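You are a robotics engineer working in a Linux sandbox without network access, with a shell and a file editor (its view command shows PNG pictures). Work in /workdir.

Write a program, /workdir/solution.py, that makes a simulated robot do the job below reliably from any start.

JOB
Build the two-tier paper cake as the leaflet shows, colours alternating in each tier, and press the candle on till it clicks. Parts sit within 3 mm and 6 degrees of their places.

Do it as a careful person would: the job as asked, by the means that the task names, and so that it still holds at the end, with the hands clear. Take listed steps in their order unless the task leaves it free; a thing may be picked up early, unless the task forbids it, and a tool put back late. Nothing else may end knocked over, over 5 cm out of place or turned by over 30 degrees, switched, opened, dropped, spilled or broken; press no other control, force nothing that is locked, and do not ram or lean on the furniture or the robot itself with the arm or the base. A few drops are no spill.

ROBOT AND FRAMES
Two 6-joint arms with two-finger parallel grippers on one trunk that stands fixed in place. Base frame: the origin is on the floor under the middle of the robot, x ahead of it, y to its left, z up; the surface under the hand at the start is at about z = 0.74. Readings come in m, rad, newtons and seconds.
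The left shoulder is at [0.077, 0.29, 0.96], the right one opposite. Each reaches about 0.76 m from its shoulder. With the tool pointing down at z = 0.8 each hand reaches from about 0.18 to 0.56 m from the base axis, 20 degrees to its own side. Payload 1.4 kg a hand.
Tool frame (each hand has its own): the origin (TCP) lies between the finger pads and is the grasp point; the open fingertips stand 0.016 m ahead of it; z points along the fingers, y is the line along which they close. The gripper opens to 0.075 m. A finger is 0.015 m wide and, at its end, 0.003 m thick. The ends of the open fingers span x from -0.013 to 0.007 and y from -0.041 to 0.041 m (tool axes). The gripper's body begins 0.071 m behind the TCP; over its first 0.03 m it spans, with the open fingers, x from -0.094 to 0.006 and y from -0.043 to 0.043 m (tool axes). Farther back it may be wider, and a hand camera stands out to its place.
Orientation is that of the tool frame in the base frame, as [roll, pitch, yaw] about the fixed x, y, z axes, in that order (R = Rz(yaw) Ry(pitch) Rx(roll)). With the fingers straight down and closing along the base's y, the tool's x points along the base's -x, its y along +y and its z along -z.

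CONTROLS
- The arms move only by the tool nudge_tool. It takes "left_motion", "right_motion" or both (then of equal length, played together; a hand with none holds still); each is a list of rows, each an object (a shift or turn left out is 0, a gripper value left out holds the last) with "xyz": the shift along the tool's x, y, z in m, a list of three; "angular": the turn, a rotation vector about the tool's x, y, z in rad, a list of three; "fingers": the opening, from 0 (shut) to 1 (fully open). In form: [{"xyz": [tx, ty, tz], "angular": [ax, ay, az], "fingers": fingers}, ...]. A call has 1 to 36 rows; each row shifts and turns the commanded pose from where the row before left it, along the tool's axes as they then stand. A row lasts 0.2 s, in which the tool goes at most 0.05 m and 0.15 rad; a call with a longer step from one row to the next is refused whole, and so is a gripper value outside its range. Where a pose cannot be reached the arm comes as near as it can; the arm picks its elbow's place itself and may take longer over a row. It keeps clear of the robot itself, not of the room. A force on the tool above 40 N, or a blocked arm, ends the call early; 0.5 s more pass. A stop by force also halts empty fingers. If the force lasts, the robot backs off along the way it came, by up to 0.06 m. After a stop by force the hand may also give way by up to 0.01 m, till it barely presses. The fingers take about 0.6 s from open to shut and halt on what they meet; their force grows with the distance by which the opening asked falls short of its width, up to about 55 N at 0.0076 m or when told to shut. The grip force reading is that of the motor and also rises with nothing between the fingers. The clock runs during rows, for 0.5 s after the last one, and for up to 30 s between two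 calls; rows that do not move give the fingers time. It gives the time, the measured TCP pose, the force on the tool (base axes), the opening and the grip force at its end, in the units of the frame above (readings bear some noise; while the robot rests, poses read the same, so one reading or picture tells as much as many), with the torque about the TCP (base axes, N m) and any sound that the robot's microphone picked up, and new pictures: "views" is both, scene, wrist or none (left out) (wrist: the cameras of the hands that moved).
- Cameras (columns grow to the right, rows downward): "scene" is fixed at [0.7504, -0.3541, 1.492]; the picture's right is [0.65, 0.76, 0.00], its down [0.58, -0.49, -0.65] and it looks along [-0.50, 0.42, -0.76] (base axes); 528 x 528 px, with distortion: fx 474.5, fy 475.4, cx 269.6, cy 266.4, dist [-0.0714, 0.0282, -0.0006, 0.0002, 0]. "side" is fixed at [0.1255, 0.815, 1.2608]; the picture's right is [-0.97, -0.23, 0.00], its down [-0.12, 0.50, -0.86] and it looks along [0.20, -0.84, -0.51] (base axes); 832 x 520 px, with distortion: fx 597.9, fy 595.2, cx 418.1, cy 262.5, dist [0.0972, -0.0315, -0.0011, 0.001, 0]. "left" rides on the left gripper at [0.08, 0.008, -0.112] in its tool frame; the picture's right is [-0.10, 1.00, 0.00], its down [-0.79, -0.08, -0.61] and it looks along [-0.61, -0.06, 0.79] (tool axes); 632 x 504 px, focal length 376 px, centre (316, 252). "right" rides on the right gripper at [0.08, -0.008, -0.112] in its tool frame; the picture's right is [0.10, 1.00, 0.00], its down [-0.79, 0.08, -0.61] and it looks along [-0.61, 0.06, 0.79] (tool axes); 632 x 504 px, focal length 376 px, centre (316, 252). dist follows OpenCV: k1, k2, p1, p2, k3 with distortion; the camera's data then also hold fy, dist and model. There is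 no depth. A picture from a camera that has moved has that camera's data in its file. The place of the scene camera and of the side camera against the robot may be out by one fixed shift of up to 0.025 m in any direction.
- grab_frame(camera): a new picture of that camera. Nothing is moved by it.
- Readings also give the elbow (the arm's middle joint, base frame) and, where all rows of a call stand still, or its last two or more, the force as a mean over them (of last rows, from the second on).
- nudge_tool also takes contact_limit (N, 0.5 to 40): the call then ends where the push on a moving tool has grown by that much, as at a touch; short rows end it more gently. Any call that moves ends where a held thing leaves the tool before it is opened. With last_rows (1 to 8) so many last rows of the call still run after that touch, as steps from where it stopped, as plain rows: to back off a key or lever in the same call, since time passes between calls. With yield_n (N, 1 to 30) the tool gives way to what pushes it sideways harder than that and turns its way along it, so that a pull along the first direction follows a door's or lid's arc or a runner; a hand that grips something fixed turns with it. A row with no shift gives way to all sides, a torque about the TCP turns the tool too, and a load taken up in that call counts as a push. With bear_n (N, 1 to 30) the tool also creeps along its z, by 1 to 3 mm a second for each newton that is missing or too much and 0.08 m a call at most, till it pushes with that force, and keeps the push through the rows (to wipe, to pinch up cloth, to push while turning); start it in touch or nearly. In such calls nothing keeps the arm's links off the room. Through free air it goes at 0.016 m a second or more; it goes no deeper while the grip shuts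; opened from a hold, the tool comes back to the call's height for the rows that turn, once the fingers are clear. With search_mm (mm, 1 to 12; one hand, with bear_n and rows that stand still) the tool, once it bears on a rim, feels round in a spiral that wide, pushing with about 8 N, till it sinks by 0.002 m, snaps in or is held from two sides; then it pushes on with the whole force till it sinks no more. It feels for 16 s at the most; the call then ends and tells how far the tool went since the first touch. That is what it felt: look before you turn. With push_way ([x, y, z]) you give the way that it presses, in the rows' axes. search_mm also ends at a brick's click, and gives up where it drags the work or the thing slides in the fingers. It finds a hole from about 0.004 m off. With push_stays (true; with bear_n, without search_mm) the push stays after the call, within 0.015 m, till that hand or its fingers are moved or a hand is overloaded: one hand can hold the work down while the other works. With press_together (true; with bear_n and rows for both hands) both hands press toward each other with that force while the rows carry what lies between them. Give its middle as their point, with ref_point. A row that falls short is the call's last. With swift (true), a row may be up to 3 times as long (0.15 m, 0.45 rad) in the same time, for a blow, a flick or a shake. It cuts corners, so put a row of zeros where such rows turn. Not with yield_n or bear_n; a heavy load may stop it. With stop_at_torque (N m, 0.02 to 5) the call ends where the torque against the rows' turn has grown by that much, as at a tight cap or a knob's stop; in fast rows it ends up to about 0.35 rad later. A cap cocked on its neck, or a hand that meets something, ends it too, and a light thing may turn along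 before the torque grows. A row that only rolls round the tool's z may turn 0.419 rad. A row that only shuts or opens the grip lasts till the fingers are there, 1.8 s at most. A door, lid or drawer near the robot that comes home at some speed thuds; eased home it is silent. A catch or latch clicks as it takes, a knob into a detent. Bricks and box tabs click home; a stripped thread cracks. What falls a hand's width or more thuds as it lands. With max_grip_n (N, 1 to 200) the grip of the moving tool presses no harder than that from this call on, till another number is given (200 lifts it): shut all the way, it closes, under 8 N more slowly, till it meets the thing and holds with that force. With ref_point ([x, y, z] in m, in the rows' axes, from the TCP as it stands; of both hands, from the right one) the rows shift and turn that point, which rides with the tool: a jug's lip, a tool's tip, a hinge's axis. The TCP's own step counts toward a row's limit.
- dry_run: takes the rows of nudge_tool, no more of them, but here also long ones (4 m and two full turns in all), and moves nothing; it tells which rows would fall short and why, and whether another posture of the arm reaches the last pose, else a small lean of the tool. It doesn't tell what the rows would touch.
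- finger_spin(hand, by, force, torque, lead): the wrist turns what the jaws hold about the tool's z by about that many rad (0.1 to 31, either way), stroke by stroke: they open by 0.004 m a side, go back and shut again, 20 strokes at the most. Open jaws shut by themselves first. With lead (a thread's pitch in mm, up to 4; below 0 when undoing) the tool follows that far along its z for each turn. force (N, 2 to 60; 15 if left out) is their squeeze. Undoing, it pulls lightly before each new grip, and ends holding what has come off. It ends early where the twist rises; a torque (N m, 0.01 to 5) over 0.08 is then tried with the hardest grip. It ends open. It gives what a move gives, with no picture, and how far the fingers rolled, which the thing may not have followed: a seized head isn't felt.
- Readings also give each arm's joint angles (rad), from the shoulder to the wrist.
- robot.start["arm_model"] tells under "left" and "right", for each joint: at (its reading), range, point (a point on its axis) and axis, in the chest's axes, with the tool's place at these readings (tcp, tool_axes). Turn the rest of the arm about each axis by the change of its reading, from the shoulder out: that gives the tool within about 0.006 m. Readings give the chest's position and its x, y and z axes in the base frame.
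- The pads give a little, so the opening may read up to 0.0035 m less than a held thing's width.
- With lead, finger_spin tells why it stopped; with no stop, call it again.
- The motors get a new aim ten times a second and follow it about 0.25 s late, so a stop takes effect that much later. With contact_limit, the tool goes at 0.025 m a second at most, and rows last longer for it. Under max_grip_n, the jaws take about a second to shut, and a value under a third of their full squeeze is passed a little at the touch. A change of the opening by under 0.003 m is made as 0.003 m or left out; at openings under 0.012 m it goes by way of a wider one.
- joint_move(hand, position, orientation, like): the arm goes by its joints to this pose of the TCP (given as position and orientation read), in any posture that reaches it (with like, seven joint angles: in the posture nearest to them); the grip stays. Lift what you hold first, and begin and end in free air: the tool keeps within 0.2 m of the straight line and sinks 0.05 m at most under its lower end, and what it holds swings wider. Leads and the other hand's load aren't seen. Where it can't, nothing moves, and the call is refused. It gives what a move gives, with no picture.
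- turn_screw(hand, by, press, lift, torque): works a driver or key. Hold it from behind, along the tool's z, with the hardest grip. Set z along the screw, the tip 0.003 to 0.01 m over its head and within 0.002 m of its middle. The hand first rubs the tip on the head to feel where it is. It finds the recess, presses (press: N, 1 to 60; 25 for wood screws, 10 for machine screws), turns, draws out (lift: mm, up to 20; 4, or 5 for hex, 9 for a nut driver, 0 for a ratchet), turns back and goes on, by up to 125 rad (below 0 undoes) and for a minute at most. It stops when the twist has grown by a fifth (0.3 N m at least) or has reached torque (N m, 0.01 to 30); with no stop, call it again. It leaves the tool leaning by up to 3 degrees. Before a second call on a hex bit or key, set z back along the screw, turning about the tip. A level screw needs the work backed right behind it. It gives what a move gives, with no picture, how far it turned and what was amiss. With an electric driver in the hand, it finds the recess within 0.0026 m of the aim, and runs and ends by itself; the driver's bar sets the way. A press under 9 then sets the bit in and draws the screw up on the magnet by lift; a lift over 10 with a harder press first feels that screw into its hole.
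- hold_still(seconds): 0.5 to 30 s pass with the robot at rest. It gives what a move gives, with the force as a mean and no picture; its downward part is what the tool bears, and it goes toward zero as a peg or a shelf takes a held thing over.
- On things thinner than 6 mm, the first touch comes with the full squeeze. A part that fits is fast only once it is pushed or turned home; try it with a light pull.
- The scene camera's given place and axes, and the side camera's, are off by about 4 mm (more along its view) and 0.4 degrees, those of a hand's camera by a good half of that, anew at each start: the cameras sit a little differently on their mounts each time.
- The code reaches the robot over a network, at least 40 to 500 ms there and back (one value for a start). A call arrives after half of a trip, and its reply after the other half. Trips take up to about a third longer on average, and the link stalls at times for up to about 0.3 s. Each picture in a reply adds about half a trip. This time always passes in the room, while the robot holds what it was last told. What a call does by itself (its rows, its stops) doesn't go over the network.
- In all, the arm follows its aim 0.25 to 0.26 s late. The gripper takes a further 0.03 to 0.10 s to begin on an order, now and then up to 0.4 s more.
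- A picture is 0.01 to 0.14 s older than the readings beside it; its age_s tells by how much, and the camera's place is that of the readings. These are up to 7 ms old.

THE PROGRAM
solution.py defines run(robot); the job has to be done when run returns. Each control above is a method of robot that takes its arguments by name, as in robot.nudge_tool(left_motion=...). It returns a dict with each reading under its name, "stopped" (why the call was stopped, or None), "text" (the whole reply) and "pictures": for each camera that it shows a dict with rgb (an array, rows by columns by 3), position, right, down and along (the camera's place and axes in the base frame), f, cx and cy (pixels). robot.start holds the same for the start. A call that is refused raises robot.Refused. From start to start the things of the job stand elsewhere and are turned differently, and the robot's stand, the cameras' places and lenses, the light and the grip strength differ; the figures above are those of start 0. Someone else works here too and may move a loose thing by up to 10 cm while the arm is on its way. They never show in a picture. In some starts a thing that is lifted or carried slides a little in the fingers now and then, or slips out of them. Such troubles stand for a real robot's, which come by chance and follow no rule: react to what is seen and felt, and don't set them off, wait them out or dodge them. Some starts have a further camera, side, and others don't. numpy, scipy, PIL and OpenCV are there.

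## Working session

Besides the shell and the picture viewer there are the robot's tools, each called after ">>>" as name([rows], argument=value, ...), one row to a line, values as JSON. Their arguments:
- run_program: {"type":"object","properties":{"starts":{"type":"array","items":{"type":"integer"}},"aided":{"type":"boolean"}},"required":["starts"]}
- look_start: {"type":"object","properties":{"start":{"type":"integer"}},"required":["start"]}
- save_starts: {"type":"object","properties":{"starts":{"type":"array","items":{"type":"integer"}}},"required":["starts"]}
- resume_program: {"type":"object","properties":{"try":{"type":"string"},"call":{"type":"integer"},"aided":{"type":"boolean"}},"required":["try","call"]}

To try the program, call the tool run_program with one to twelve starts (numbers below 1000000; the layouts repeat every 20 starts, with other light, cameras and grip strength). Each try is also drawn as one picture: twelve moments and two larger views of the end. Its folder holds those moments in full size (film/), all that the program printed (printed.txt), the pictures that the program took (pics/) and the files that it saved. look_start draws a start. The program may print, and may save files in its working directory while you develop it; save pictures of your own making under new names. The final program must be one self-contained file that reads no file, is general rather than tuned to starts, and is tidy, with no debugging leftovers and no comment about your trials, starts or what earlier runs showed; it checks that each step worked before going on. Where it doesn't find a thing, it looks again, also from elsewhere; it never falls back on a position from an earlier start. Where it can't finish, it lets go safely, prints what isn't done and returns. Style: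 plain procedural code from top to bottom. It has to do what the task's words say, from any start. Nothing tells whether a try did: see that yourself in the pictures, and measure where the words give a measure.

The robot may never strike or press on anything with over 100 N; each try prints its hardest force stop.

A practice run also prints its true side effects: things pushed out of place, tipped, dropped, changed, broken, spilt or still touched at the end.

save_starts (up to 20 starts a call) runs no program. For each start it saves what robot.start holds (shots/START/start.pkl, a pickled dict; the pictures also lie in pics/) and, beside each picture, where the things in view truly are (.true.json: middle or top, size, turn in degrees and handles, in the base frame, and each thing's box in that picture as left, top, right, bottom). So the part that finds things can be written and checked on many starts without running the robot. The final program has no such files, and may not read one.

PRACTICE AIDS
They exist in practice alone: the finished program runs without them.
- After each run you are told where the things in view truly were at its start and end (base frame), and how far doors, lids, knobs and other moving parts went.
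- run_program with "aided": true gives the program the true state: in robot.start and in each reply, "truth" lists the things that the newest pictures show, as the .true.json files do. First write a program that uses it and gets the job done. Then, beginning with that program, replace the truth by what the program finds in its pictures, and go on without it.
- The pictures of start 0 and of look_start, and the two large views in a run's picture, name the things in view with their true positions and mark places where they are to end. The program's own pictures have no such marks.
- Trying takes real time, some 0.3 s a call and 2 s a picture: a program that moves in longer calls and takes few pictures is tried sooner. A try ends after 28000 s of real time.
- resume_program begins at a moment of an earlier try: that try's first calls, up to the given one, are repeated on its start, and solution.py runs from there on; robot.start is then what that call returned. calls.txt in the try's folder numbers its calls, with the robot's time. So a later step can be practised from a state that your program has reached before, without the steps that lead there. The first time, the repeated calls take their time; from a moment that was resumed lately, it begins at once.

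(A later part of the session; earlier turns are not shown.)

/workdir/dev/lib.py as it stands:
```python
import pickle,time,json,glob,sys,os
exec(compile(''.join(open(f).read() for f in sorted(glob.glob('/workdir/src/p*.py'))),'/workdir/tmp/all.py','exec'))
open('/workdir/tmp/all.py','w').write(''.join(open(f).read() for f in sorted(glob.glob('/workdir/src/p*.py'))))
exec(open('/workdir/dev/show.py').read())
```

```bash
cd /workdir; cat src/p4*.py
```

```text
# ---------------------------------------------------------------- the filter

SIZE = 2 * ARM_SIZE + 6 * len(KIT)
FIT_SLACK = np.diag(np.r_[[0.15] * 3, [0.003] * 3] ** 2)
GOOD_MATCH, FAIR_MATCH = 0.58, 0.5


def start_filter(start):
    state.update(reply=start, spread=np.zeros((SIZE, SIZE)), parts=[], tray=np.zeros((0, 2), np.float32))
    for hand in HANDS:
        arm = state[hand] = load_arm(start, hand)
        arm["last_look"] = joints_now(hand)
        pose, twists = true_tool(arm, arm["last_look"])
        rows = (inv(adjoint(pose)) @ twists)[:3]
        state["spread"][arm["columns"], arm["columns"]] = np.linalg.solve(
            np.eye(ARM_SIZE) + np.diag(ERROR_SPREAD ** 2) @ rows.T @ rows / 10 ** 2, np.diag(ERROR_SPREAD ** 2))
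    for index, kind in enumerate(KIT):
        first = 2 * ARM_SIZE + 6 * index
        state["parts"].append({"kind": kind, "pose": None, "hand": None, "doubt": True, "fell": False, "match": None,
                               "shown": 0, "seat": None, "fixes": 0, "failed": dict.fromkeys(HANDS, 0.0),
                               "columns": slice(first, first + 6)})


def known_parts():
    return [part for part in state["parts"] if part["pose"] is not None]


def pose_of(part):
    return tool_now(part["hand"]) @ part["pose"] if part["hand"] else part["pose"]


def middle_of(part):
    return carried(pose_of(part), MODELS[part["kind"]]["middle"])


def centre_of(part):
    return part["pose"] @ frame(MODELS[part["kind"]]["middle"])


def loosen(parts, pivot, spreads):
    """Allow that parts have moved as one, by about these shifts along and turns about the axes of pivot."""
    link = np.zeros((SIZE, 6))
    for part in parts:
        link[part["columns"]] = adjoint(inv(centre_of(part)) @ pivot) * spreads
        link[part["columns"]][5] *= not MODELS[part["kind"]]["round"]
    state["spread"] += link @ link.T


def loosen_level(parts, shift, turn, upward=0.0, tip=0.0):
    loosen(parts, centre_of(parts[0]), (shift, shift, upward, tip, tip, turn))


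def put(part, pose):
    """Set the pose of a part afresh."""
    part["pose"] = pose
    state["spread"][part["columns"]] = state["spread"][:, part["columns"]] = 0
    loosen_level([part], 0.1, 0.002, 0.15, 0.002)


def pads_of(part):
    """A frame between the pads, with y along their line of closing and z along the held part's upright."""
    up = part["pose"][:3, 2]
    return frame((0.5, 0, 9), (0, np.arctan2(up[0], up[2]), 0))


def forget_play(hand):
    """What the arm model misses holds only near the posture in which it was seen."""
    arm, joints = state[hand], joints_now(hand)
    keep = 0.95 * np.exp(-norm(joints - arm["last_look"]) / 0.7)
    columns = np.arange(SIZE)[arm["columns"]][PLAY]
    arm["last_look"] = joints
    arm["errors"][PLAY] *= keep
    state["spread"][columns] *= keep
    state["spread"][:, columns] *= keep
    state["spread"][columns, columns] += (1 - keep ** 2) * ERROR_SPREAD[PLAY] ** 2


def snapshot():
    return (state["spread"].copy(), [state[hand]["errors"].copy() for hand in HANDS],
            [part["pose"] for part in state["parts"]])


def restore(saved):
    state["spread"] = saved[0].copy()
    for hand, errors in zip(HANDS, saved[1]):
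        state[hand]["errors"] = errors.copy()
    for part, pose in zip(state["parts"], saved[2]):
        part["pose"] = pose


def advance(step):
    for hand in HANDS:
        state[hand]["errors"] += step[state[hand]["columns"]]
    for part in known_parts():
        middle = MODELS[part["kind"]]["middle"]
        shift, turn = step[part["columns"]].reshape(2, 3)
        part["pose"] = part["pose"] @ frame(middle + shift, turn) @ frame(-middle)


def filter_step(terms, taken):
    """The step that best meets the terms, after the step already taken, and the new spread."""
    weight, pull = np.zeros((SIZE, SIZE)), np.zeros(SIZE)
    for link, rows, misses, weights in terms:
        local = (rows.T * weights) @ rows
        slack = link.T @ inv(np.eye(6) + local @ FIT_SLACK)
        weight += slack @ local @ link
        pull += slack @ ((rows.T * weights) @ misses)
    spread = np.linalg.solve(np.eye(SIZE) + state["spread"] @ weight, state["spread"])
    spread = (spread + spread.T) / 2
    return spread @ (pull + weight @ taken) - taken, spread


# ---------------------------------------------------------------- seeing

def make_view(hand, picture):
    arm, rgb = state[hand], picture["rgb"].astype(np.float32)
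    logs = np.log(cv2.GaussianBlur(rgb, (0, 0), 0.8) + 4)
    tint = np.dstack([logs[..., 0] - logs[..., 1], logs[..., 2] - logs[..., 1], logs[..., 1]])
    teal = (tint[..., 0] < -0.1) & (abs(tint[..., 1] + 0.02) < 0.22) & (tint[..., 2] > 4.2)
    arm["teal"] += teal.sum() * np.r_[np.median(tint[teal], 0), 1] if teal.any() else 0
    view = {"hand": hand, "tint": tint - (arm["teal"][:3] / arm["teal"][3]).astype(np.float32), "maps": {},
            "lab": 1.4 * cv2.GaussianBlur(cv2.cvtColor(np.sqrt(rgb / 255), cv2.COLOR_RGB2Lab), (0, 0), 0.8),
            "f": picture["f"], "centre": np.array([picture["cx"], picture["cy"]]) - 0.5,
            "size": np.array(rgb.shape[1::-1]), "joints": joints_now(hand), "gap": gap_now(hand)}
    aim(view)
    return view


def solids_of(part):
    return [(pose_of(part), solid) for solid in MODELS[part["kind"]]["solids"]]


def aim(view):
    """Bring the camera of a view, and all that can hide things in it, up to the filter."""
    arm = state[view["hand"]]
    view["tool"], view["twists"] = true_tool(arm, view["joints"])
    view["camera"] = view["tool"] @ arm["mount"] @ frame(*arm["errors"][MOUNT].reshape(2, 3))
    view["near"] = [(view["tool"], solid + (0, 0, 0, 2.5)) for solid in gripper_solids(view["gap"])]
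    view["far"] = [(np.eye(4), np.array([(1, 0, 0, SLAB[0]), (0, 0, 1, SLAB[1]), (0, 0, -1, -805)]))]
    for part in known_parts():
        if part["seat"] is not None or not part["doubt"]:
            view["near" if part["hand"] else "far"] += solids_of(part)


def project(view, points):
    local = (points - view["camera"][:3, 3]) @ view["camera"][:3, :3]
    return local[..., :2] / np.maximum(local[..., 2:], 1) * view["f"] + view["centre"]


def passage(points, eye, pose, planes):
    """The shares of the way from points to the eye at which it enters and leaves a solid."""
    normals = planes[:, :3] @ pose[:3, :3].T
    start = (points - pose[:3, 3]) @ normals.T - planes[:, 3]
    change = normals @ (eye - pose[:3, 3]) - planes[:, 3] - start + 1e-9
    return np.where(change < 0, -start / change, 0).max(1), np.where(change > 0, -start / change, 1).min(1)


def in_sight(view, points, solids):
    """The indices of the points that lie in the picture with no solid before them."""
    eye, pixels = view["camera"][:3, 3], project(view, points)
    seen = np.flatnonzero(((pixels > 4) & (pixels < view["size"] - 5)).all(1))
    points = points + 2 * (eye - points) / norm(eye - points, axis=1)[:, None]
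    for solid in solids:
        enter, leave = passage(points[seen], eye, *solid)
        seen = seen[enter >= leave]
    return seen


def far_points(view, step):
    """A point far out on the ray of every so many pixels."""
    pixels = np.dstack(np.meshgrid(*(np.arange(step // 2, size, step) for size in view["size"])))
    return carried(view["camera"], 400 * np.dstack([(pixels - view["centre"]) / view["f"], np.ones(pixels.shape[:2])]))


def likeness(tint, colours):
    table = COLOUR_TABLE[colours]
    return np.exp(-0.5 * np.square((tint - table[..., :3]) / table[..., 3:]).sum(-1))


def link_of(view, part):
    """How the filter's state moves a part against the camera, in the axes of the part."""
    columns, link = state[view["hand"]]["columns"], np.zeros((6, SIZE))
    link[:, columns][:, MOUNT] = -adjoint(view["camera"])
    if not part["hand"]:
        link[:, columns] -= view["twists"]
    centre = pose_of(part) @ frame(MODELS[part["kind"]]["middle"])
    link = inv(adjoint(centre)) @ link
    if "columns" in part:
        link[:, part["columns"]] = np.eye(6)
    return link, centre


def pixel_rows(view, centre, points, normals):
    """How far points move along normals in the picture as their part moves."""
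    local = (points - view["camera"][:3, 3]) @ view["camera"][:3, :3]
    slope = np.c_[normals, -(normals * local[:, :2]).sum(1) / local[:, 2]] * view["f"] / local[:, 2:]
    slope = slope @ view["camera"][:3, :3].T @ centre[:3, :3]
    return np.c_[slope, np.cross(carried(inv(centre), points), slope)]


def outline(view, part):
    """The visible outline of a part: points, pixels, outward normals in the picture and colours."""
    model, pose, eye = MODELS[part["kind"]], pose_of(part), view["camera"][:3, 3]
    edges = [model["edges"]]
    for x, radius, low, high, count, colour in model["posts"]:
        ray = (carried(inv(pose), eye) - (x, 0, 0)) * (1, 1, 0)
        for side in (-1, 1):
            out = rotation(side * np.arccos(min(radius / norm(ray), 1)) * UP) @ ray / norm(ray)
            edges.append(line(radius * out + (x, 0, low), radius * out + (x, 0, high), count, -out, NONE, colour))
    edges = np.vstack(edges)
    points = carried(pose, edges[:, :3])
    along, inward, facing = (edges[:, i:i + 3] @ pose[:3, :3].T for i in (3, 6, 9))
    rays = (eye - points) / norm(eye - points, axis=1)[:, None]
    keep = (abs((along * rays).sum(1)) < 0.95) & (~facing.any(1) | ((facing * rays).sum(1) > 0.15))
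    keep = np.flatnonzero(keep)
    if "columns" in part:
        keep = keep[in_sight(view, points[keep], view["near"] + view["far"] + int(part["doubt"]) * solids_of(part))]
    else:
        keep = keep[in_sight(view, points[keep], [])]
    points, along, inward = points[keep], along[keep], inward[keep]
    pixels = project(view, points)
    normals = (project(view, points + 0.1 * along) - pixels)[:, ::-1] * (1, -1)
    normals /= norm(normals, axis=1)[:, None]
    normals[((project(view, points + 0.01 * inward) - pixels) * normals).sum(1) > 0] *= -1
    return points, pixels, normals, edges[keep, 12].astype(int)


def edges_near(view, pixels, normals, colours, reach):
    """Steps in the picture along each normal: their offsets, and how well each fits the colour."""
    steps, along = np.arange(-reach - 2, reach + 3), normals[:, ::-1] * (1, -1)
    lab = tint = 0
    for aside in (-1.5, 0, 1.5):
        xy = ((pixels + aside * along)[:, None] + steps[:, None] * normals[:, None]).astype(np.float32)
        lab = lab + cv2.remap(view["lab"], xy, None, cv2.INTER_LINEAR, borderMode=cv2.BORDER_REPLICATE) / 3
        tint = tint + cv2.remap(view["tint"], xy, None, cv2.INTER_LINEAR, borderMode=cv2.BORDER_REPLICATE) / 3
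    slope = norm(lab[:, 2:] - lab[:, :-2], axis=2)
    before, here, after = slope[:, :-2], slope[:, 1:-1], slope[:, 2:]
    peak = (here > before) & (here >= after)
    offsets = steps[2:-2] + peak * 0.5 * (before - after) / np.minimum(before - 2 * here + after, -1e-6)
    inside = np.sqrt(likeness(tint[:, :-4], colours[:, None])) * np.where(colours == COLOUR["any"], 0.5, 1)[:, None]
    return offsets, peak * here ** 2 / (here ** 2 + 16) * (0.05 + 0.95 * inside)


def fit_outlines(view, parts):
    """Fit the filter to the edges in the view, and note in each part how well it matches."""
    taken, spread = np.zeros(SIZE), state["spread"]
    for shrinks in ((1, 0.7), (0.5, 0.35), (0.2, 0)):
        samples = []
        for part in parts:
            points, pixels, normals, colours = outline(view, part)
            part["match"], part["shown"] = None, np.count_nonzero(colours)
            if part["shown"] >= 14:
                link, centre = link_of(view, part)
                rows = pixel_rows(view, centre, points, normals)
                blur = np.clip(np.sqrt(((rows @ link @ state["spread"]) * (rows @ link)).sum(1)), 2, 7)
                reach = int(3 + 2.2 * shrinks[0] * blur.max())
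                samples.append((part, link, rows, colours, blur, *edges_near(view, pixels, normals, colours, reach)))
        step = np.zeros(SIZE)
        for shrink in np.repeat(shrinks, 2):
            terms = []
            for part, link, rows, colours, blur, offsets, strengths in samples:
                width = np.maximum(shrink * blur, 1)
                odds = strengths * np.exp(-0.5 * ((offsets - (rows @ (link @ step))[:, None]) / width[:, None]) ** 2)
                total = odds.sum(1)
                found = total / (total + 0.15)
                part["match"] = found[colours > 0].mean()
                terms.append((link, rows, (odds * offsets).sum(1) / (total + 1e-9), found / width ** 2))
            step, spread = filter_step(terms, taken)
        advance(step)
        taken += step
        aim(view)
    state["spread"] = spread


def open_pixels(view):
    """Where the picture is not covered by the hand or what it holds."""
    if "open" not in view:
        points = far_points(view, 4)
        mask = np.zeros(points.shape[:2], np.float32)
        mask.flat[in_sight(view, points.reshape(-1, 3), view["near"])] = 1
        view["open"] = cv2.resize(mask, tuple(view["size"]), interpolation=cv2.INTER_NEAREST)
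    return view["open"]


def colour_scores(view, faces, places, turn):
    """How well the face samples show their colours when turned and set at each of the places."""
    pixels = project(view, places[:, None] + faces[:, :3] @ rotation(turn * UP).T)
    pixels = np.clip(np.rint(pixels), 0, view["size"] - 1).astype(int)
    index = pixels[..., 1] * view["size"][0] + pixels[..., 0]
    shown, scores = open_pixels(view).ravel()[index], np.ones(len(places))
    colours = np.unique(faces[:, 3]).astype(int)
    for colour in colours:
        if abs(colour) not in view["maps"]:
            view["maps"][abs(colour)] = np.sqrt(likeness(view["tint"], abs(colour))).ravel()
        group = faces[:, 3] == colour
        hits, count = (view["maps"][abs(colour)][index[:, group]] * shown[:, group]).sum(1), shown[:, group].sum(1)
        if colour > 0:
            scores *= (hits / np.maximum(count, 0.6 * group.sum())) ** (1 / (colours > 0).sum())
        else:
            scores *= 1 - 0.7 * hits / np.maximum(count, 1)
    return scores


def colour_search(view, faces, pivot, radius, turn, count=1):
    """The best level moves, within a radius and a turn about pivot, of face samples: (score, move)."""
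    faces = faces - np.r_[pivot, 0]
    step = np.clip(radius / 4, 2, 6)
    line_of_steps = np.arange(-(radius // step), radius // step + 1) * step
    places = pivot + np.array(np.meshgrid(line_of_steps, line_of_steps, 0)).reshape(3, -1).T
    places = places[(abs(project(view, places) - view["centre"]) < view["size"] / 2 + 60).all(1)]
    turns = np.arange(-(turn // (step / 18)), turn // (step / 18) + 1) * step / 18
    scores = np.array([colour_scores(view, faces, places, angle) for angle in turns])
    around = np.array(np.meshgrid((-1, 0, 1), (-1, 0, 1), 0)).reshape(3, -1).T
    moves = []
    while len(moves) < count and scores.size and scores.max() > 0.2:
        row, column = np.unravel_index(scores.argmax(), scores.shape)
        place, angle = places[column], turns[row]
        scores[:, norm(places - place, axis=1) < 22] = 0
        for fine in (step / 2, step / 3, step / 5):
            angles = angle + (np.array([-1, 0, 1]) * fine / 18 if turn else np.zeros(1))
            local = np.array([colour_scores(view, faces, place + fine * around, a) for a in angles])
            row, column = np.unravel_index(local.argmax(), local.shape)
            place, angle = place + fine * around[column], angles[row]
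        moves.append((local.max(), frame(place, angle * UP) @ frame(-pivot)))
    return moves


def faces_of(kind, pose):
    faces = MODELS[kind]["faces"]
    return np.c_[carried(pose, faces[:, :3]), faces[:, 3]]


def unsure_of(view, part):
    link = link_of(view, part)[0]
    return np.sqrt(((link @ state["spread"]) * link).sum(1))


def mistakable(view, part):
    """Whether the camera's place against a wedge is so unsure that a like one could be taken for it."""
    return not MODELS[part["kind"]]["round"] and unsure_of(view, part)[:2].max() > 12


def align(view, part):
    """Find a part by its colours where the filter is too unsure to go by edges."""
    (link, centre), unsure = link_of(view, part), unsure_of(view, part)
    faces = faces_of(part["kind"], part["pose"])
    seen = faces[in_sight(view, faces[:, :3], view["near"] + view["far"])]
    if unsure[:2].max() < 1.5 or len(seen) < 0.6 * len(faces):
        return
    turn = 0 if MODELS[part["kind"]]["round"] else 3 * unsure[5] + 0.1
    for score, move in colour_search(view, faces, centre[:3, 3], 3 * unsure[:2].max() + 4, turn):
        if score > 0.45:
            points = seen[:, :3].repeat(2, 0)
            normals = np.tile(np.eye(2), (len(seen), 1))
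            misses = ((project(view, carried(move, points)) - project(view, points)) * normals).sum(1)
            rows = pixel_rows(view, centre, points, normals)
            weights = np.full(len(rows), 0.5 / np.square(rows[:, :2]).sum())
            step, state["spread"] = filter_step([(link, rows, misses, weights)], np.zeros(SIZE))
            advance(step)
            aim(view)


def beside_ray(view, point, other):
    """How far another point lies from the ray through a point."""
    eye = view["camera"][:3, 3]
    return norm(np.cross(point - eye, other - eye)) / norm(point - eye)


def guesses(view, kind, pose, fallen):
    """Poses that look alike from the camera, each with how it may rise and tip, and a handicap."""
    model, found = MODELS[kind], []
    pivot, grip = frame(model["middle"] + (4, 0, 0)), frame(model["middle"] * (1, 1, 2))
    for turn in (0, -2.1, 2.1) if kind in SMALL else (0,):
        level = pose @ pivot @ frame(NONE, turn * UP) @ inv(pivot)
        ray = (view["camera"] - level @ grip)[:3, 3]
        found.append((level, (6, 0.08) if "stub" in model else (), 0))
        found += [(shifted(level, rise * ray / ray[2]) @ grip @ frame(NONE, tip) @ inv(grip), (8, 0.1), 0.06)
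                  for rise in fallen * [8, 30, 55, 80] for tip in np.vstack([NONE, 0.25 * spokes(4)])]
    faces, solids = model["faces"][model["faces"][:, 3] > 0, :3], view["near"] + view["far"]
    return [guess for guess in found if len(in_sight(view, carried(guess[0], faces), solids)) > 0.7 * len(faces)]


def discover(view, kind):
    """Give what shows of this kind, and is not yet explained, to the parts that are in doubt."""
    model, camera = MODELS[kind], view["camera"]
    family = [part for part in state["parts"] if part["kind"] == kind]
    ahead = camera[:3, :3] @ (0, -0.3, 1)
    rest = frame(camera[:3, 3] + ahead * (TRAY_HEIGHT - camera[2, 3]) / ahead[2])
    pivot, radius = carried(rest, model["middle"]), 1.1 * (camera[2, 3] - TRAY_HEIGHT)
    for score, move in colour_search(view, faces_of(kind, rest), pivot, radius, 0 if model["round"] else np.pi,
                                     len(family) + 2):
        place, fallen = carried(move, pivot), any(part["fell"] for part in family)
        doubted = [part for part in family if part["doubt"] and part["seat"] is None and not part["hand"]]
        explained = any(beside_ray(view, place, middle_of(part))
                        < (20 if part["match"] else 30 + 3 * unsure_of(view, part)[:2].max())
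                        for part in family if not part["doubt"])
        if score < (0.25 if fallen else 0.4) or explained or not doubted:
            continue
        part = min(doubted, key=lambda other: 150 if other["pose"] is None else norm(middle_of(other) - place))
        saved = snapshot()
        best = (0.6, saved, None, 0)
        for pose, freedom, handicap in guesses(view, kind, move @ rest, fallen):
            restore(saved)
            put(part, pose)
            loosen_level([part], 3, 0.1, *freedom)
            aim(view)
            fit_outlines(view, [part])
            if part["shown"] >= 30 and part["match"] - handicap > best[0]:
                best = (part["match"] - handicap, snapshot(), part["match"], handicap)
        restore(best[1])
        part.update(match=best[2], doubt=best[2] is None, fell=part["fell"] or best[3] > 0)
        aim(view)


def note_tray(view):
    """Widen the known floor of the tray by the largest teal patch in the view."""
    teal = (likeness(view["tint"][::4, ::4], COLOUR["teal"]) > 0.3).astype(np.uint8)
    count, labels, stats, _ = cv2.connectedComponentsWithStats(cv2.erode(teal, np.ones((3, 3))))
    if count > 1 and stats[1:, 4].max() > 400 and any(part["match"] for part in known_parts() if not part["hand"]):
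        pixels = 4 * np.argwhere(labels == 1 + stats[1:, 4].argmax())[:, ::-1]
        rays = np.c_[(pixels - view["centre"]) / view["f"], np.ones(len(pixels))] @ view["camera"][:3, :3].T
        rays = rays[rays[:, 2] < -0.6]
        eye = view["camera"][:3, 3]
        points = np.vstack([state["tray"], (eye + rays * (TRAY_HEIGHT - eye[2]) / rays[:, 2:])[:, :2]])
        state["tray"] = cv2.convexHull(points.astype(np.float32))[:, 0] if len(points) else state["tray"]


def mean_match(parts):
    seen = [part for part in parts if part["match"] is not None]
    return np.average([part["match"] for part in seen], weights=[part["shown"] for part in seen]) if seen else 0


def best_fit(view, parts, trials, bar):
    """Try moves of parts, each with its spreads and a handicap, and keep the one that matches best above bar."""
    saved = snapshot()
    best = (bar, saved, [part["match"] for part in parts])
    for pivot, move, spreads, handicap in trials:
        for part in parts:
            part["pose"] = pivot @ move @ inv(pivot) @ part["pose"]
        loosen(parts, pivot, spreads)
        aim(view)
        if spreads[0] > 2:
            for part in parts:
                align(view, part)
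        fit_outlines(view, parts)
        if mean_match(parts) - handicap > best[0]:
            best = (mean_match(parts) - handicap, snapshot(), [part["match"] for part in parts])
        restore(saved)
    restore(best[1])
    for part, match in zip(parts, best[2]):
        part["match"] = match
    aim(view)


def slopes_at(view, points):
    """The steps of colour in the picture at these points, each scaled to one at the most."""
    if "slopes" not in view:
        slopes = np.dstack([cv2.Sobel(view["lab"], cv2.CV_32F, *way) for way in ((1, 0), (0, 1))])
        view["slopes"] = slopes / np.sqrt(np.square(slopes).sum(2, keepdims=True) + 15 ** 2)
    pixels = project(view, points).astype(np.float32)
    return np.dstack([cv2.remap(half, pixels, None, cv2.INTER_LINEAR) for half in np.dsplit(view["slopes"], 2)])


def clear_of_others(view, points):
    return in_sight(view, points, view["near"] + [(pose, planes + (0, 0, 0, 1.2)) for pose, planes in view["far"]])


def remember_looks(view, part):
    """Keep the points of a held part at which the picture shows the clearest steps."""
    eye, points = view["camera"][:3, 3], far_points(view, 2).reshape(-1, 3)
    ways = [passage(points, eye, *solid) for solid in solids_of(part)]
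    shares = np.max([leave * (enter < leave) for enter, leave in ways], 0)
    points = (points + shares[:, None] * (eye - points))[shares > 0]
    points = points[clear_of_others(view, points)]
    if len(points) > 300:
        slopes = slopes_at(view, points[None])[0]
        clearest = np.argsort(-norm(slopes, axis=1))[:600]
        part["looks"] = carried(inv(pose_of(part)), points[clearest]), slopes[clearest]


def slide_of(view, part):
    """How a held part has slid and swung between the pads, going by its remembered looks."""
    (points, slopes), pads = part["looks"], pads_of(part)
    points, units = carried(inv(pads) @ part["pose"], points), np.array([1, 1, 1, 0.03, 0.03, 0.03])

    def scores(moves):
        places = np.array([carried(view["tool"] @ pads @ frame(*(move * units).reshape(2, 3)), points) for move in moves])
        return (slopes_at(view, places) * slopes).sum(2).mean(1) - 0.015 * np.sqrt(norm(moves, axis=1))

    model = MODELS[part["kind"]]
    sinks = np.arange(-5, min(model["bulk"][:, 2].max() - model["grip"][2] - 2, 22), 0.7)
    grid = np.array([(0, 0, -sink, 0, swing, 0) for sink in sinks for swing in range(-14, 15)])
    steps, found = np.vstack([np.zeros(6), np.eye(6)[[0, 2, 4, 5]], -np.eye(6)[[0, 2, 4, 5]]]), []
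    for move in (np.zeros(6), *grid[np.argsort(-scores(grid))[:4]]):
        for size in np.repeat((0.8, 0.4, 0.2), 4):
            move = move + size * steps[scores(move + size * steps).argmax()]
        found.append(move)
    return found[scores(np.array(found)).argmax()] * units


def follow_held(view, part):
    """Fit a part that has just been gripped. From then on, see whether it moves in the fingers."""
    if part["looks"] is None:
        fit_outlines(view, [part])
        remember_looks(view, part)
    else:
        pads = pads_of(part)
        part["pose"] = pads @ frame(*slide_of(view, part).reshape(2, 3)) @ inv(pads) @ part["pose"]
        aim(view)


def follow_nudged(view, parts):
    """Fit parts that no longer match where they were. A wedge may have gone round with the board."""
    if parts[0]["kind"] in SMALL and parts[0]["seat"] is not None:
        trials = [(only("board")["pose"], frame(NONE, turn * UP), (0.5, 0.5, 0, 0, 0, 0.04), 0)
                  for turn in (-0.3, -0.2, -0.1, 0.1, 0.2, 0.3)]
        best_fit(view, parts, trials, max(mean_match(parts) + 0.08, FAIR_MATCH))
    pivot, still = centre_of(parts[0]), np.eye(4)
    trials = [(pivot, still, (1.5, 1.5, 0, 0, 0, 0.04), 0), (pivot, still, (10, 10, 0, 0, 0, 0.2), 0.04)]
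    if len(parts) == 1:
        trials.append((pivot, still, (3, 3, 4, 0.06, 0.06, 0.06), 0.1))
    best_fit(view, parts, trials, max(mean_match(parts) + 0.06, GOOD_MATCH))


def study(hand, picture):
    """Take in a new picture from a hand's camera."""
    forget_play(hand)
    view = make_view(hand, picture)
    fingers = [{"kind": kind, "hand": hand, "pose": frame((0, side * view["gap"] / 2, 0))}
               for kind, side in (("finger+", 1), ("finger-", -1))]
    for part in state["parts"]:
        part["match"] = None
    standing = [part for part in known_parts() if not part["hand"]]
    for part in sorted(standing, key=lambda other: unsure_of(view, other)[:2].max()):
        if not part["doubt"] and not mistakable(view, part):
            align(view, part)
    parts = standing = [part for part in standing if not mistakable(view, part)]
    saved = snapshot()
    for _ in range(4):
        fit_outlines(view, fingers + parts)
        poor = [part for part in parts if part["match"] is not None and part["match"] < FAIR_MATCH]
        if not poor:
            break
        limit = (min(part["match"] for part in poor) + FAIR_MATCH) / 2
        parts = [part for part in parts if part["match"] is None or part["match"] > limit]
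        restore(saved)
        aim(view)
    for part in standing:
        group = cake() if part["kind"] == "drum" else [part]
        threaded = MODELS[part["kind"]]["round"] and part["seat"] is not None
        if not threaded and sum(member["shown"] for member in group if member["match"] is not None) >= 30:
            lost = part["doubt"] and part["seat"] is None
            if mean_match(group) < GOOD_MATCH and not lost:
                follow_nudged(view, group)
            part["doubt"] = bool(mean_match(group) < (GOOD_MATCH if lost else FAIR_MATCH - 0.05 * (not part["doubt"])))
    for kind in dict.fromkeys(part["kind"] for part in state["parts"] if part["doubt"] and part["seat"] is None):
        if not seated() if kind == "drum" else state["linked"]:
            discover(view, kind)
    note_tray(view)
    return view
```

```bash
cd /workdir; cat src/p5*.py; cat dev/m.py; sed -n 1,200p dev/t_hold.py | head -50
```

```text
# ---------------------------------------------------------------- moving

POINTING_DOWN = np.diag([-1.0, 1.0, -1.0])
PARKED = {"left": (250, 440, 960), "right": (250, -360, 960)}
FULL_GAP = 75.0
# The front edge (x, z) of the slab on which the arms stand, and of the box round it that the robot keeps out of.
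SLAB, KEEP_OUT = np.array([160.0, 865.0]), np.array([145.0, 880.0])


def tool_pose(place, yaw=0.0, lean=0.0):
    """The fingers point down, leaning away from the camera's side."""
    return frame(place, rotation(yaw * UP) @ rotation((0, -lean, 0)) @ POINTING_DOWN)


def within_range(hand, joints):
    limits = state[hand]["range"]
    return np.clip(joints, limits[:, 0] + 0.04, limits[:, 1] - 0.04)


def anchor(hand):
    """Give the arm a known aim at the place where it stands."""
    arm, robot = state[hand], state["robot"]
    arm["command"] = chain(arm, within_range(hand, joints_now(hand)) + arm["lead"])[0]
    try:
        state["reply"] = robot.joint_move(
            hand=hand, position=(arm["command"][:3, 3] / 1000).tolist(),
            orientation=Rotation.from_matrix(arm["command"][:3, :3]).as_euler("xyz").tolist())
    except robot.Refused:
        arm["command"] = read_pose(state["reply"], hand)


def rows_to(command, goal, reach=48.0, swing=0.145):
    """Rows of nudge_tool from one aim to another, rounded as the robot takes them, and the aim that they end at."""
    start, step, rows = command, inv(command) @ goal, []
    count = int(max(norm(step[:3, 3]) / reach, norm(rotation_vector(step)) / swing)) + 1
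    for i in range(count):
        step = inv(command) @ between(start, goal, (i + 1) / count)
        shift, turn = step[:3, 3].round(1), rotation_vector(step).round(4)
        rows.append({"xyz": (shift / 1000).tolist(), "angular": turn.tolist()})
        command = command @ frame(shift, turn)
    return rows, command


def drive(hand, aims, gap=None, **options):
    """Play joint aims, a row for each. False if the call was cut short; an error if the held part is gone."""
    arm, rows, held = state[hand], [], held_by(hand)
    for joints in aims:
        more, arm["command"] = rows_to(arm["command"], chain(arm, joints)[0])
        rows += more
    if gap is not None:
        rows[0]["fingers"] = min(gap / FULL_GAP, 1.0)
    for first in range(0, len(rows), 36):
        reply = state["reply"] = state["robot"].nudge_tool(**{hand + "_motion": rows[first:first + 36]}, **options)
        state["clicked"] |= "snap" in reply["text"] or "click" in reply["text"]
        short = reply["stopped"] or "out of reach" in reply["text"]
        if short:
            anchor(hand)
        if held and gap_now(hand) < 0.6 * MODELS[held["kind"]]["width"]:
            raise RuntimeError(f"the {held['kind']} part slipped out of the fingers")
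        if short:
            return False
    return True


def follow(hand, path, gap=None, free=True):
    """Lead the joints along a path, each aimed ahead by its friction, which moves in free air refine."""
    arm, aims, last = state[hand], [], joints_now(hand)
    for joints in path:
        way, last = np.clip((joints - last) / 0.001, -1, 1), joints
        aims.append(joints + arm["lead"] + friction_at(arm, joints) * way)
    done = drive(hand, aims + 2 * aims[-1:] + [last + arm["lead"]], gap)
    if done and free:
        lag = np.clip(last - joints_now(hand), -0.012, 0.012) * (abs(way) == 1)
        arm["lead"] = np.clip(arm["lead"] + 0.25 * lag, LEAD - 0.6 * FRICTION, LEAD + 0.6 * FRICTION)
        arm["friction"] = np.clip(arm["friction"] + 0.15 * lag * way, 0.6 * FRICTION, 1.4 * FRICTION)
    return done


def straight_path(hand, start, goal, step):
    count = int(max(norm(goal[:3, 3] - start[:3, 3]) / step, norm(rotation_vector(inv(start) @ goal)) / 0.08)) + 1
    return [within_range(hand, joints_for(state[hand], between(start, goal, (i + 1) / count))[0]) for i in range(count)]


def glide(hand, goal, step=8.0, gap=None, free=True):
    return follow(hand, straight_path(hand, tool_now(hand), goal, step), gap, free)


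def settle(hand, goal, point=NONE, level=0.6, upward=1.2):
    """Push the joints through their friction until a point of the tool is where goal has it."""
    arm, push = state[hand], np.zeros(6)
    for _ in range(7):
        joints = joints_now(hand)
        tool, twists = true_tool(arm, joints)
        miss = carried(goal, point) - carried(tool, point)
        turn = rotation_vector(goal @ inv(tool))
        error = within_range(hand, joints_for(arm, goal)[0]) - joints
        if abs(miss[2]) < upward and norm(turn) < 0.014 and norm(miss[:2]) < 2.5:
            if norm(miss[:2]) < level:
                return True
            slopes = (twists[:3] - skew(carried(tool, point)) @ twists[3:])[:2, 3:5]
            error = np.r_[0, 0, 0, np.linalg.solve(slopes.T @ slopes + 900 * np.eye(2), slopes.T @ miss[:2]), 0]
        error[abs(error) < 0.001] = 0
        again = push * error > 0
        push = np.where(again, push + np.sign(error) * np.maximum(abs(error), 0.15 * FRICTION),
                        0.7 * friction_at(arm, joints) * np.sign(error))
        push = np.clip(push, -2.2 * FRICTION, 2.2 * FRICTION)
        rest = joints + arm["lead"] + error
        if not drive(hand, 3 * [rest + push] + [rest]):
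            break
    return False


def press(hand, goal, point, forces):
    """Aim for goal and beyond, so that the soft joints push a point of the tool straight down with each force."""
    arm = state[hand]
    joints = within_range(hand, joints_for(arm, goal)[0])
    twists = true_tool(arm, joints)[1][:, :6]
    lifts = twists[2] - skew(carried(goal, point))[2] @ twists[3:]
    return drive(hand, [joints + arm["lead"] - lifts * force / STIFFNESS for force in forces])


def look(hand):
    return study(hand, state["robot"].grab_frame(camera=hand)["pictures"][hand])


def look_holding(hand):
    follow_held(look(hand), held_by(hand))


def set_fingers(hand, gap, **options):
    return drive(hand, 6 * [model_joints(state[hand], state[hand]["command"])[0]], gap, **options)


def held_by(hand):
    return next((part for part in state["parts"] if part["hand"] == hand), None)


def obstacles(hand, skip=None):
    """Upright cylinders round all that is in the way of a hand: x, y, top and radius."""
    rows = [(0, 0, TRAY_HEIGHT - 6, 2000)] + [(*state[side]["points"][0, :2], 1020, 48) for side in HANDS]
    rows += [(*PARKED[side][:2], 1020, 90) for side in HANDS if hand not in (side, None)]
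    for part in known_parts():
        if part is not skip and not part["hand"]:
            for x, radius, top in MODELS[part["kind"]]["bulk"]:
                rows.append((*carried(part["pose"], (x, 0, top)), radius))
    return np.array(rows)


def clearance(points, cylinders):
    """How far points stay from the cylinders and from the robot's own slab."""
    aside = norm(points[:, None, :2] - cylinders[:, :2], axis=2) - cylinders[:, 3]
    return min(np.maximum(aside, points[:, None, 2] - cylinders[:, 2]).min(), (points[:, ::2] - SLAB).max(1).min())


def passes(hand, path):
    """Ask the robot whether its arm would stay clear of its own body along a path of joints."""
    arm, rows, command, last = state[hand], [], state[hand]["command"], joints_now(hand)
    for joints in path:
        for step in np.linspace(last, joints, int(abs(joints - last).max() / 0.8) + 2)[1:]:
            more, command = rows_to(command, chain(arm, step)[0], 1000, 3)
            rows += more
        last = joints
    try:
        return "meet" not in state["robot"].dry_run(**{hand + "_motion": rows})["text"]
    except state["robot"].Refused:
        return False


def route(hand, goal, points, bulge):
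    """Joints that lead up, across and down to goal, as low as all that stands between allows."""
    arm, start, cylinders = state[hand], tool_now(hand), obstacles(hand)
    for height in max(start[2, 3], goal[2, 3]) + np.arange(0, 200, 10):
        tops = [shifted(pose, (bulge * (pose[0, 3] < 320), 0, height - pose[2, 3])) for pose in (start, goal)]
        a, b = (within_range(hand, joints_for(arm, pose)[0]) for pose in tops)
        count = int(max(norm(tops[0] - tops[1]) / 24, abs(b - a).max() / 0.085)) + 2
        across = [a + (b - a) * share for share in (1 - np.cos(np.linspace(0, np.pi, count + 1)[1:])) / 2]
        if all(clearance(carried(true_tool(arm, joints)[0], points), cylinders) > 16 for joints in across):
            break
    corners = [shifted(pose, (height - pose[2, 3]) * UP) for pose in (start, goal)]
    legs = [(start, corners[0]), (corners[0], tops[0]), (tops[1], corners[1]), (corners[1], goal)]
    paths = [straight_path(hand, *leg, 15) if norm(leg[0] - leg[1]) > 1 else [] for leg in legs]
    return paths[0] + paths[1] + across + paths[2] + paths[3]


def travel(hand, goal, gap=None):
    """Go to goal over all obstacles, swinging wide where the robot's own body is in the way."""
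    held, points = held_by(hand), gripper_points(gap or gap_now(hand))
    if held:
        points = np.vstack([points, carried(held["pose"], MODELS[held["kind"]]["edges"][::2, :3])])
    for bulge in (0, 40, 90):
        path = route(hand, goal, points, bulge)
        inner = [joints for joints in path[3:-2] if chain(state[hand], joints)[0][0, 3] < 320]
        if not inner or passes(hand, path[3:-2:len(path) // 20 + 1]):
            break
    return follow(hand, path, gap)


def park(hand):
    travel(hand, tool_pose(PARKED[hand]))


def nearer_hand(place):
    return "left" if place[1] > -20 else "right"


def use(hand):
    """Take the other hand out of the way."""
    if state["working"] not in (hand, None):
        park(state["working"])
    state["working"] = hand


import sys,cv2,numpy as np,glob
# m.py run n1 n2 ... : montage of overlays
r=sys.argv[1];ims=[]
for n in sys.argv[2:]:
    im=cv2.imread(f'/workdir/runs/{r}/v{int(n):04d}.jpg')[:800,130:1134]
    im=cv2.resize(im,None,fx=.66,fy=.66,interpolation=cv2.INTER_AREA);cv2.putText(im,n,(5,20),0,.7,(0,0,255),2);ims.append(im)
c=2 if len(ims)<5 else 3
while len(ims)%c: ims.append(ims[0]*0)
cv2.imwrite('/workdir/tmp/m.png',np.vstack([np.hstack(ims[i:i+c]) for i in range(0,len(ims),c)]))
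exec(open('/workdir/dev/lib.py').read())
np.set_printoptions(precision=2,suppress=True,linewidth=200)
rows=[]
for d in sum((sorted(glob.glob('/workdir/runs/%s*'%a)) for a in sys.argv[1:]),[]):
    S=pickle.load(open(d+'/states.pkl','rb'));L=pickle.load(open(d+'/log.pkl','rb'))
    for n in S:
        if not isinstance(n,int) or n==0: continue
        state.clear();state.update(pickle.loads(S[n]));h=L[n][1]['camera'];p=held_by(h)
        if not p or p.get('looks') is None: continue
        pic=dict(L[n][2]['pictures'][h]);pic['rgb']=cv2.imdecode(pic['rgb'],1);v=make_view(h,pic)
        pts,sl=p['looks'];own=(sl*sl).sum(1).mean()
        def sc(pose): return (slopes_at(v,carried(v['tool']@pose,pts)[None])[0]*sl).sum(1).mean()/own
        mv=slide_of(v,p);pads=pads_of(p);new=pads@frame(*mv.reshape(2,3))@inv(pads)@p['pose']
        m=middle_of(p);T=[t for t in L[n][2].get('truth',[]) if p['kind'] in t['name'] and norm(1e3*np.array(t['centre'])-m)<45]
        rows.append((d[-8:],n,p['kind'],sc(p['pose']),sc(new),np.degrees(mv[4]),np.degrees(tilt(pose_of(p))),max([t['tilt'] for t in T]+[-1]),m[2]))
pickle.dump(rows,open('/workdir/tmp/hold.pkl','wb'))
for k in KIT[1::3]+['board']:
    a=np.array([r[4] for r in rows if r[2]==k]);print(k,len(a),np.percentile(a,[0,1,5,50]))
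for r in sorted(rows,key=lambda r:r[4])[:25]: print(*r[:3],np.array(r[3:]))
```

```bash
cd /workdir; python3 dev/m.py 033_start246 284 286 294 311 321 368; awk '$1>=401 && $1<=470' runs/033_start246/trace.txt | cut -c1-160 | head -60
```

```text
 401  678.0 settle True 2 [ 0.1  0.2  0.9 -0.2  0.3  0. ]
 402  678.0 look right  held [34.6  0.4 26.9] [  26.6 -115.7  -15.1]
 403  681.2 glide z897 [ 2.8  3.1 10.3  1.2 -0.9  0.1] F [-1.1, -1.0, 1.9] gap 19.4
 404  681.2 look right  held [34.6  0.4 26.9] [  26.6 -115.7  -15.1]
 405  683.2 glide z908 [ 0.5 -0.3 -0.2  0.   0.  -0.1] F [1.0, 1.1, -0.1] gap 19.4
 406  683.2 look right  held [34.6  0.4 25.3] [  26.  -114.5  -15.1]
 409  687.9 settle True 3 [-0.   0.1  0.   0.2  0.2  0.1]
 410  687.9 look right  held [34.6  0.4 25.3] [  26.  -114.4  -15.1]
 411  690.8 glide z896 [ 2.5  2.7 10.7  1.4 -1.2 -0. ] F [-0.8, -0.7, 1.2] gap 19.4
 412  690.8 look right  held [34.6  0.4 25.3] [  26.  -114.5  -15.1]
 413  693.0 glide z907 [ 0.4 -0.7 -0.1  0.1  0.   0.1] F [0.2, 0.1, -0.4] gap 19.4
 414  693.0 look right 0:0.27 held [35.   0.4 23.6] [  25.2 -112.5  -15.3]
 419  700.8 settle True 5 [-0.1 -0.3  0.3  0.1 -0.   0.1]
 420  700.8 look right 0:0.27 held [34.9  0.4 23.5] [  25.2 -112.5  -15.3]
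 421  704.0 glide z895 [ 2.8  3.  10.6  1.5 -1.3  0.1] F [-0.6, -1.0, 1.4] gap 19.4
 422  704.0 look right  held [34.9  0.4 23.5] [  25.2 -112.5  -15.3]
 423  708.7 glide z848 [13.7 15.7 47.7  7.1 -5.9 -0. ] F [0.9, -0.2, 4.5] gap 19.4
 424  708.7 look right 0:0.32 held [45.9  0.  26. ] [  15.  -110.4   -9.8]
 425  713.7 glide z838 [18.9 19.9 52.6  8.2 -6.3 -0.4] F [1.8, 0.2, 3.3] gap 19.4
 426  713.7 look right 0:0.26 held [38.8  0.1 27.1] [  14.4 -116.3   -8.3]
 427  719.0 glide z831 [24.  20.3 54.6  8.3 -7.1 -1. ] F [2.7, 1.0, 4.1] gap 19.4
 428  719.0 look right 0:0.20 held [38.1  0.1 29.8] [   8.4 -120.2   -4. ]
 429  723.8 glide z931 [ 0.8 -0.4  0.8  0.2 -0.   0.1] F [0.3, 1.6, -0.4] gap 19.4
 430  728.8 travel right [ 535. -187.  861.] [-1.1 -0.6 -2.1 -0.1  0.5  0. ] q [ 0.26  0.43  2.15 -0.42  1.68  0.06]
 431  728.8 look right 16:0.74 held [38.5  0.1 30.3] [   9.6 -121.8   -4.5]
 432  732.0 glide z811 [ 6.1  2.7 10.6  0.7 -2.2  0.1] F [-1.1, -1.2, 1.4] gap 19.4
 433  732.0 look right 16:0.70 held [38.5  0.1 30.4] [   9.6 -121.8   -4.5]
 434  735.1 glide z800 [13.   4.9 21.2  1.5 -4.6 -0. ] F [-2.8, 0.0, 2.1] gap 19.4
 436  739.2 glide z860 [ 3.2  0.9  4.7  0.3 -0.8 -0. ] F [0.4, -0.3, 0.5] gap 35.3
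 437  739.2 look right 9:0.16? 16:0.78 
 437  739.2 SEATED 1:1.8/1.1 2:1.3/0.9 3:6.1/3.3 4:1.1/0.8 5:0.4/0.9 6:1.7/1.0 7:8.7/2.4 8:1.3/1.4 misfits [3, 7]
 437  739.2 INSPECT
 439  746.0 travel right [ 250. -360.  960.] [-0.1 -0.2  0.7  0.1 -0.2  0.1] q [-0.22 -0.16  2.06  1.26  1.54 -0.19]
 441  751.8 travel left [430.  98. 907.] [-0.3  1.5  1.4 -0.1 -0.3 -0.3] q [0.43 0.81 0.98 1.35 1.51 0.56]
 442  751.8 look left 0:0.73 1:0.86 2:0.78 3:0.77 4:0.78 5:0.78 6:0.75 7:0.74 8:0.68 9:0.18? 11:0.71 12:0.77 16:0.71 
 442  751.8 SEATED 1:0.8/0.6 2:0.5/0.9 3:0.7/0.2 4:1.1/0.7 5:0.5/0.8 6:1.3/0.7 7:1.0/0.5 8:0.4/0.3 misfits []
 444  758.1 travel left [250. 440. 960.] [ 0.5  0.5  0.  -0.1  0.   0.1] q [-0.57  0.03  1.86  1.17  1.57 -0.54]
 446  762.2 travel right [ 475. -184.  949.] [ 1.5  0.1  0.6  0.3 -0.3 -0. ] q [0.26 0.62 1.12 1.22 1.57 0.15]
 447  762.2 look right 0:0.46 6:0.76 9:0.81 12:0.72 15:0.84 16:0.72 
 447  762.2 PLAN right board#9 seat 0 lean -33 spin 15 cost 1.84 cpu 0.7
 448  768.0 travel right [ 492. -193.  852.] [-1.7 -0.2 -3.8  0.1  0.5 -0.2] q [0.24 0.44 1.9  0.25 1.55 0.01]
 449  768.0 look right 9:0.80 15:0.72 16:0.75 
 450  770.9 glide z826 [-1.2  1.2 -0.7 -0.1  0.2  0.3] F [0.1, 0.5, 0.2] gap 35.9
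 451  770.9 look right 9:0.80 16:0.76 
 451  770.9 settle True 0 [-1.3  1.3 -0.7 -0.1  0.3  0.3]
 452  773.4 glide z802 [-0.1  1.5 -0.5 -0.  -0.1  0.2] F [0.1, 1.2, -0.1] gap 35.9
 453  773.4 look right 9:0.74 15:0.72 16:0.74 
 456  777.9 settle True 3 [-0.3  0.9 -0.3 -0.3 -0.   0.1]
 458  780.7 look right 15:0.75 16:0.74 held [22.7  0.2 43.3] [  19.4 -145.9   -5.4]
 459  783.2 glide z822 [-1.2 -0.3 -3.3 -0.1  0.2 -0. ] F [-0.5, 0.6, -1.1] gap 19.8
 459  783.2 PICK True gap 19.8 9.6
 460  789.0 travel right [432. 103. 925.] [-1.1 -1.   1.2  0.   0.3 -0. ] q [0.8  0.81 0.96 0.81 1.56 0.05]
 461  789.0 look right 8:0.53 held [22.7 -0.1 43.1] [  19.3 -146.    -5.9]
 462  791.6 glide z914 [-0.6 -0.7 -1.6 -0.1  0.2 -0.1] F [-1.1, -2.0, -0.3] gap 19.8
 463  791.6 look right 8:0.51 held [22.7 -0.1 43.1] [  19.3 -146.    -5.9]
 469  800.4 settle True 6 [-0.3 -0.1 -1.  -0.   0.1 -0.1]
 470  800.4 look right 8:0.49 held [22.7 -0.1 43.1] [  19.3 -146.    -5.9]
```

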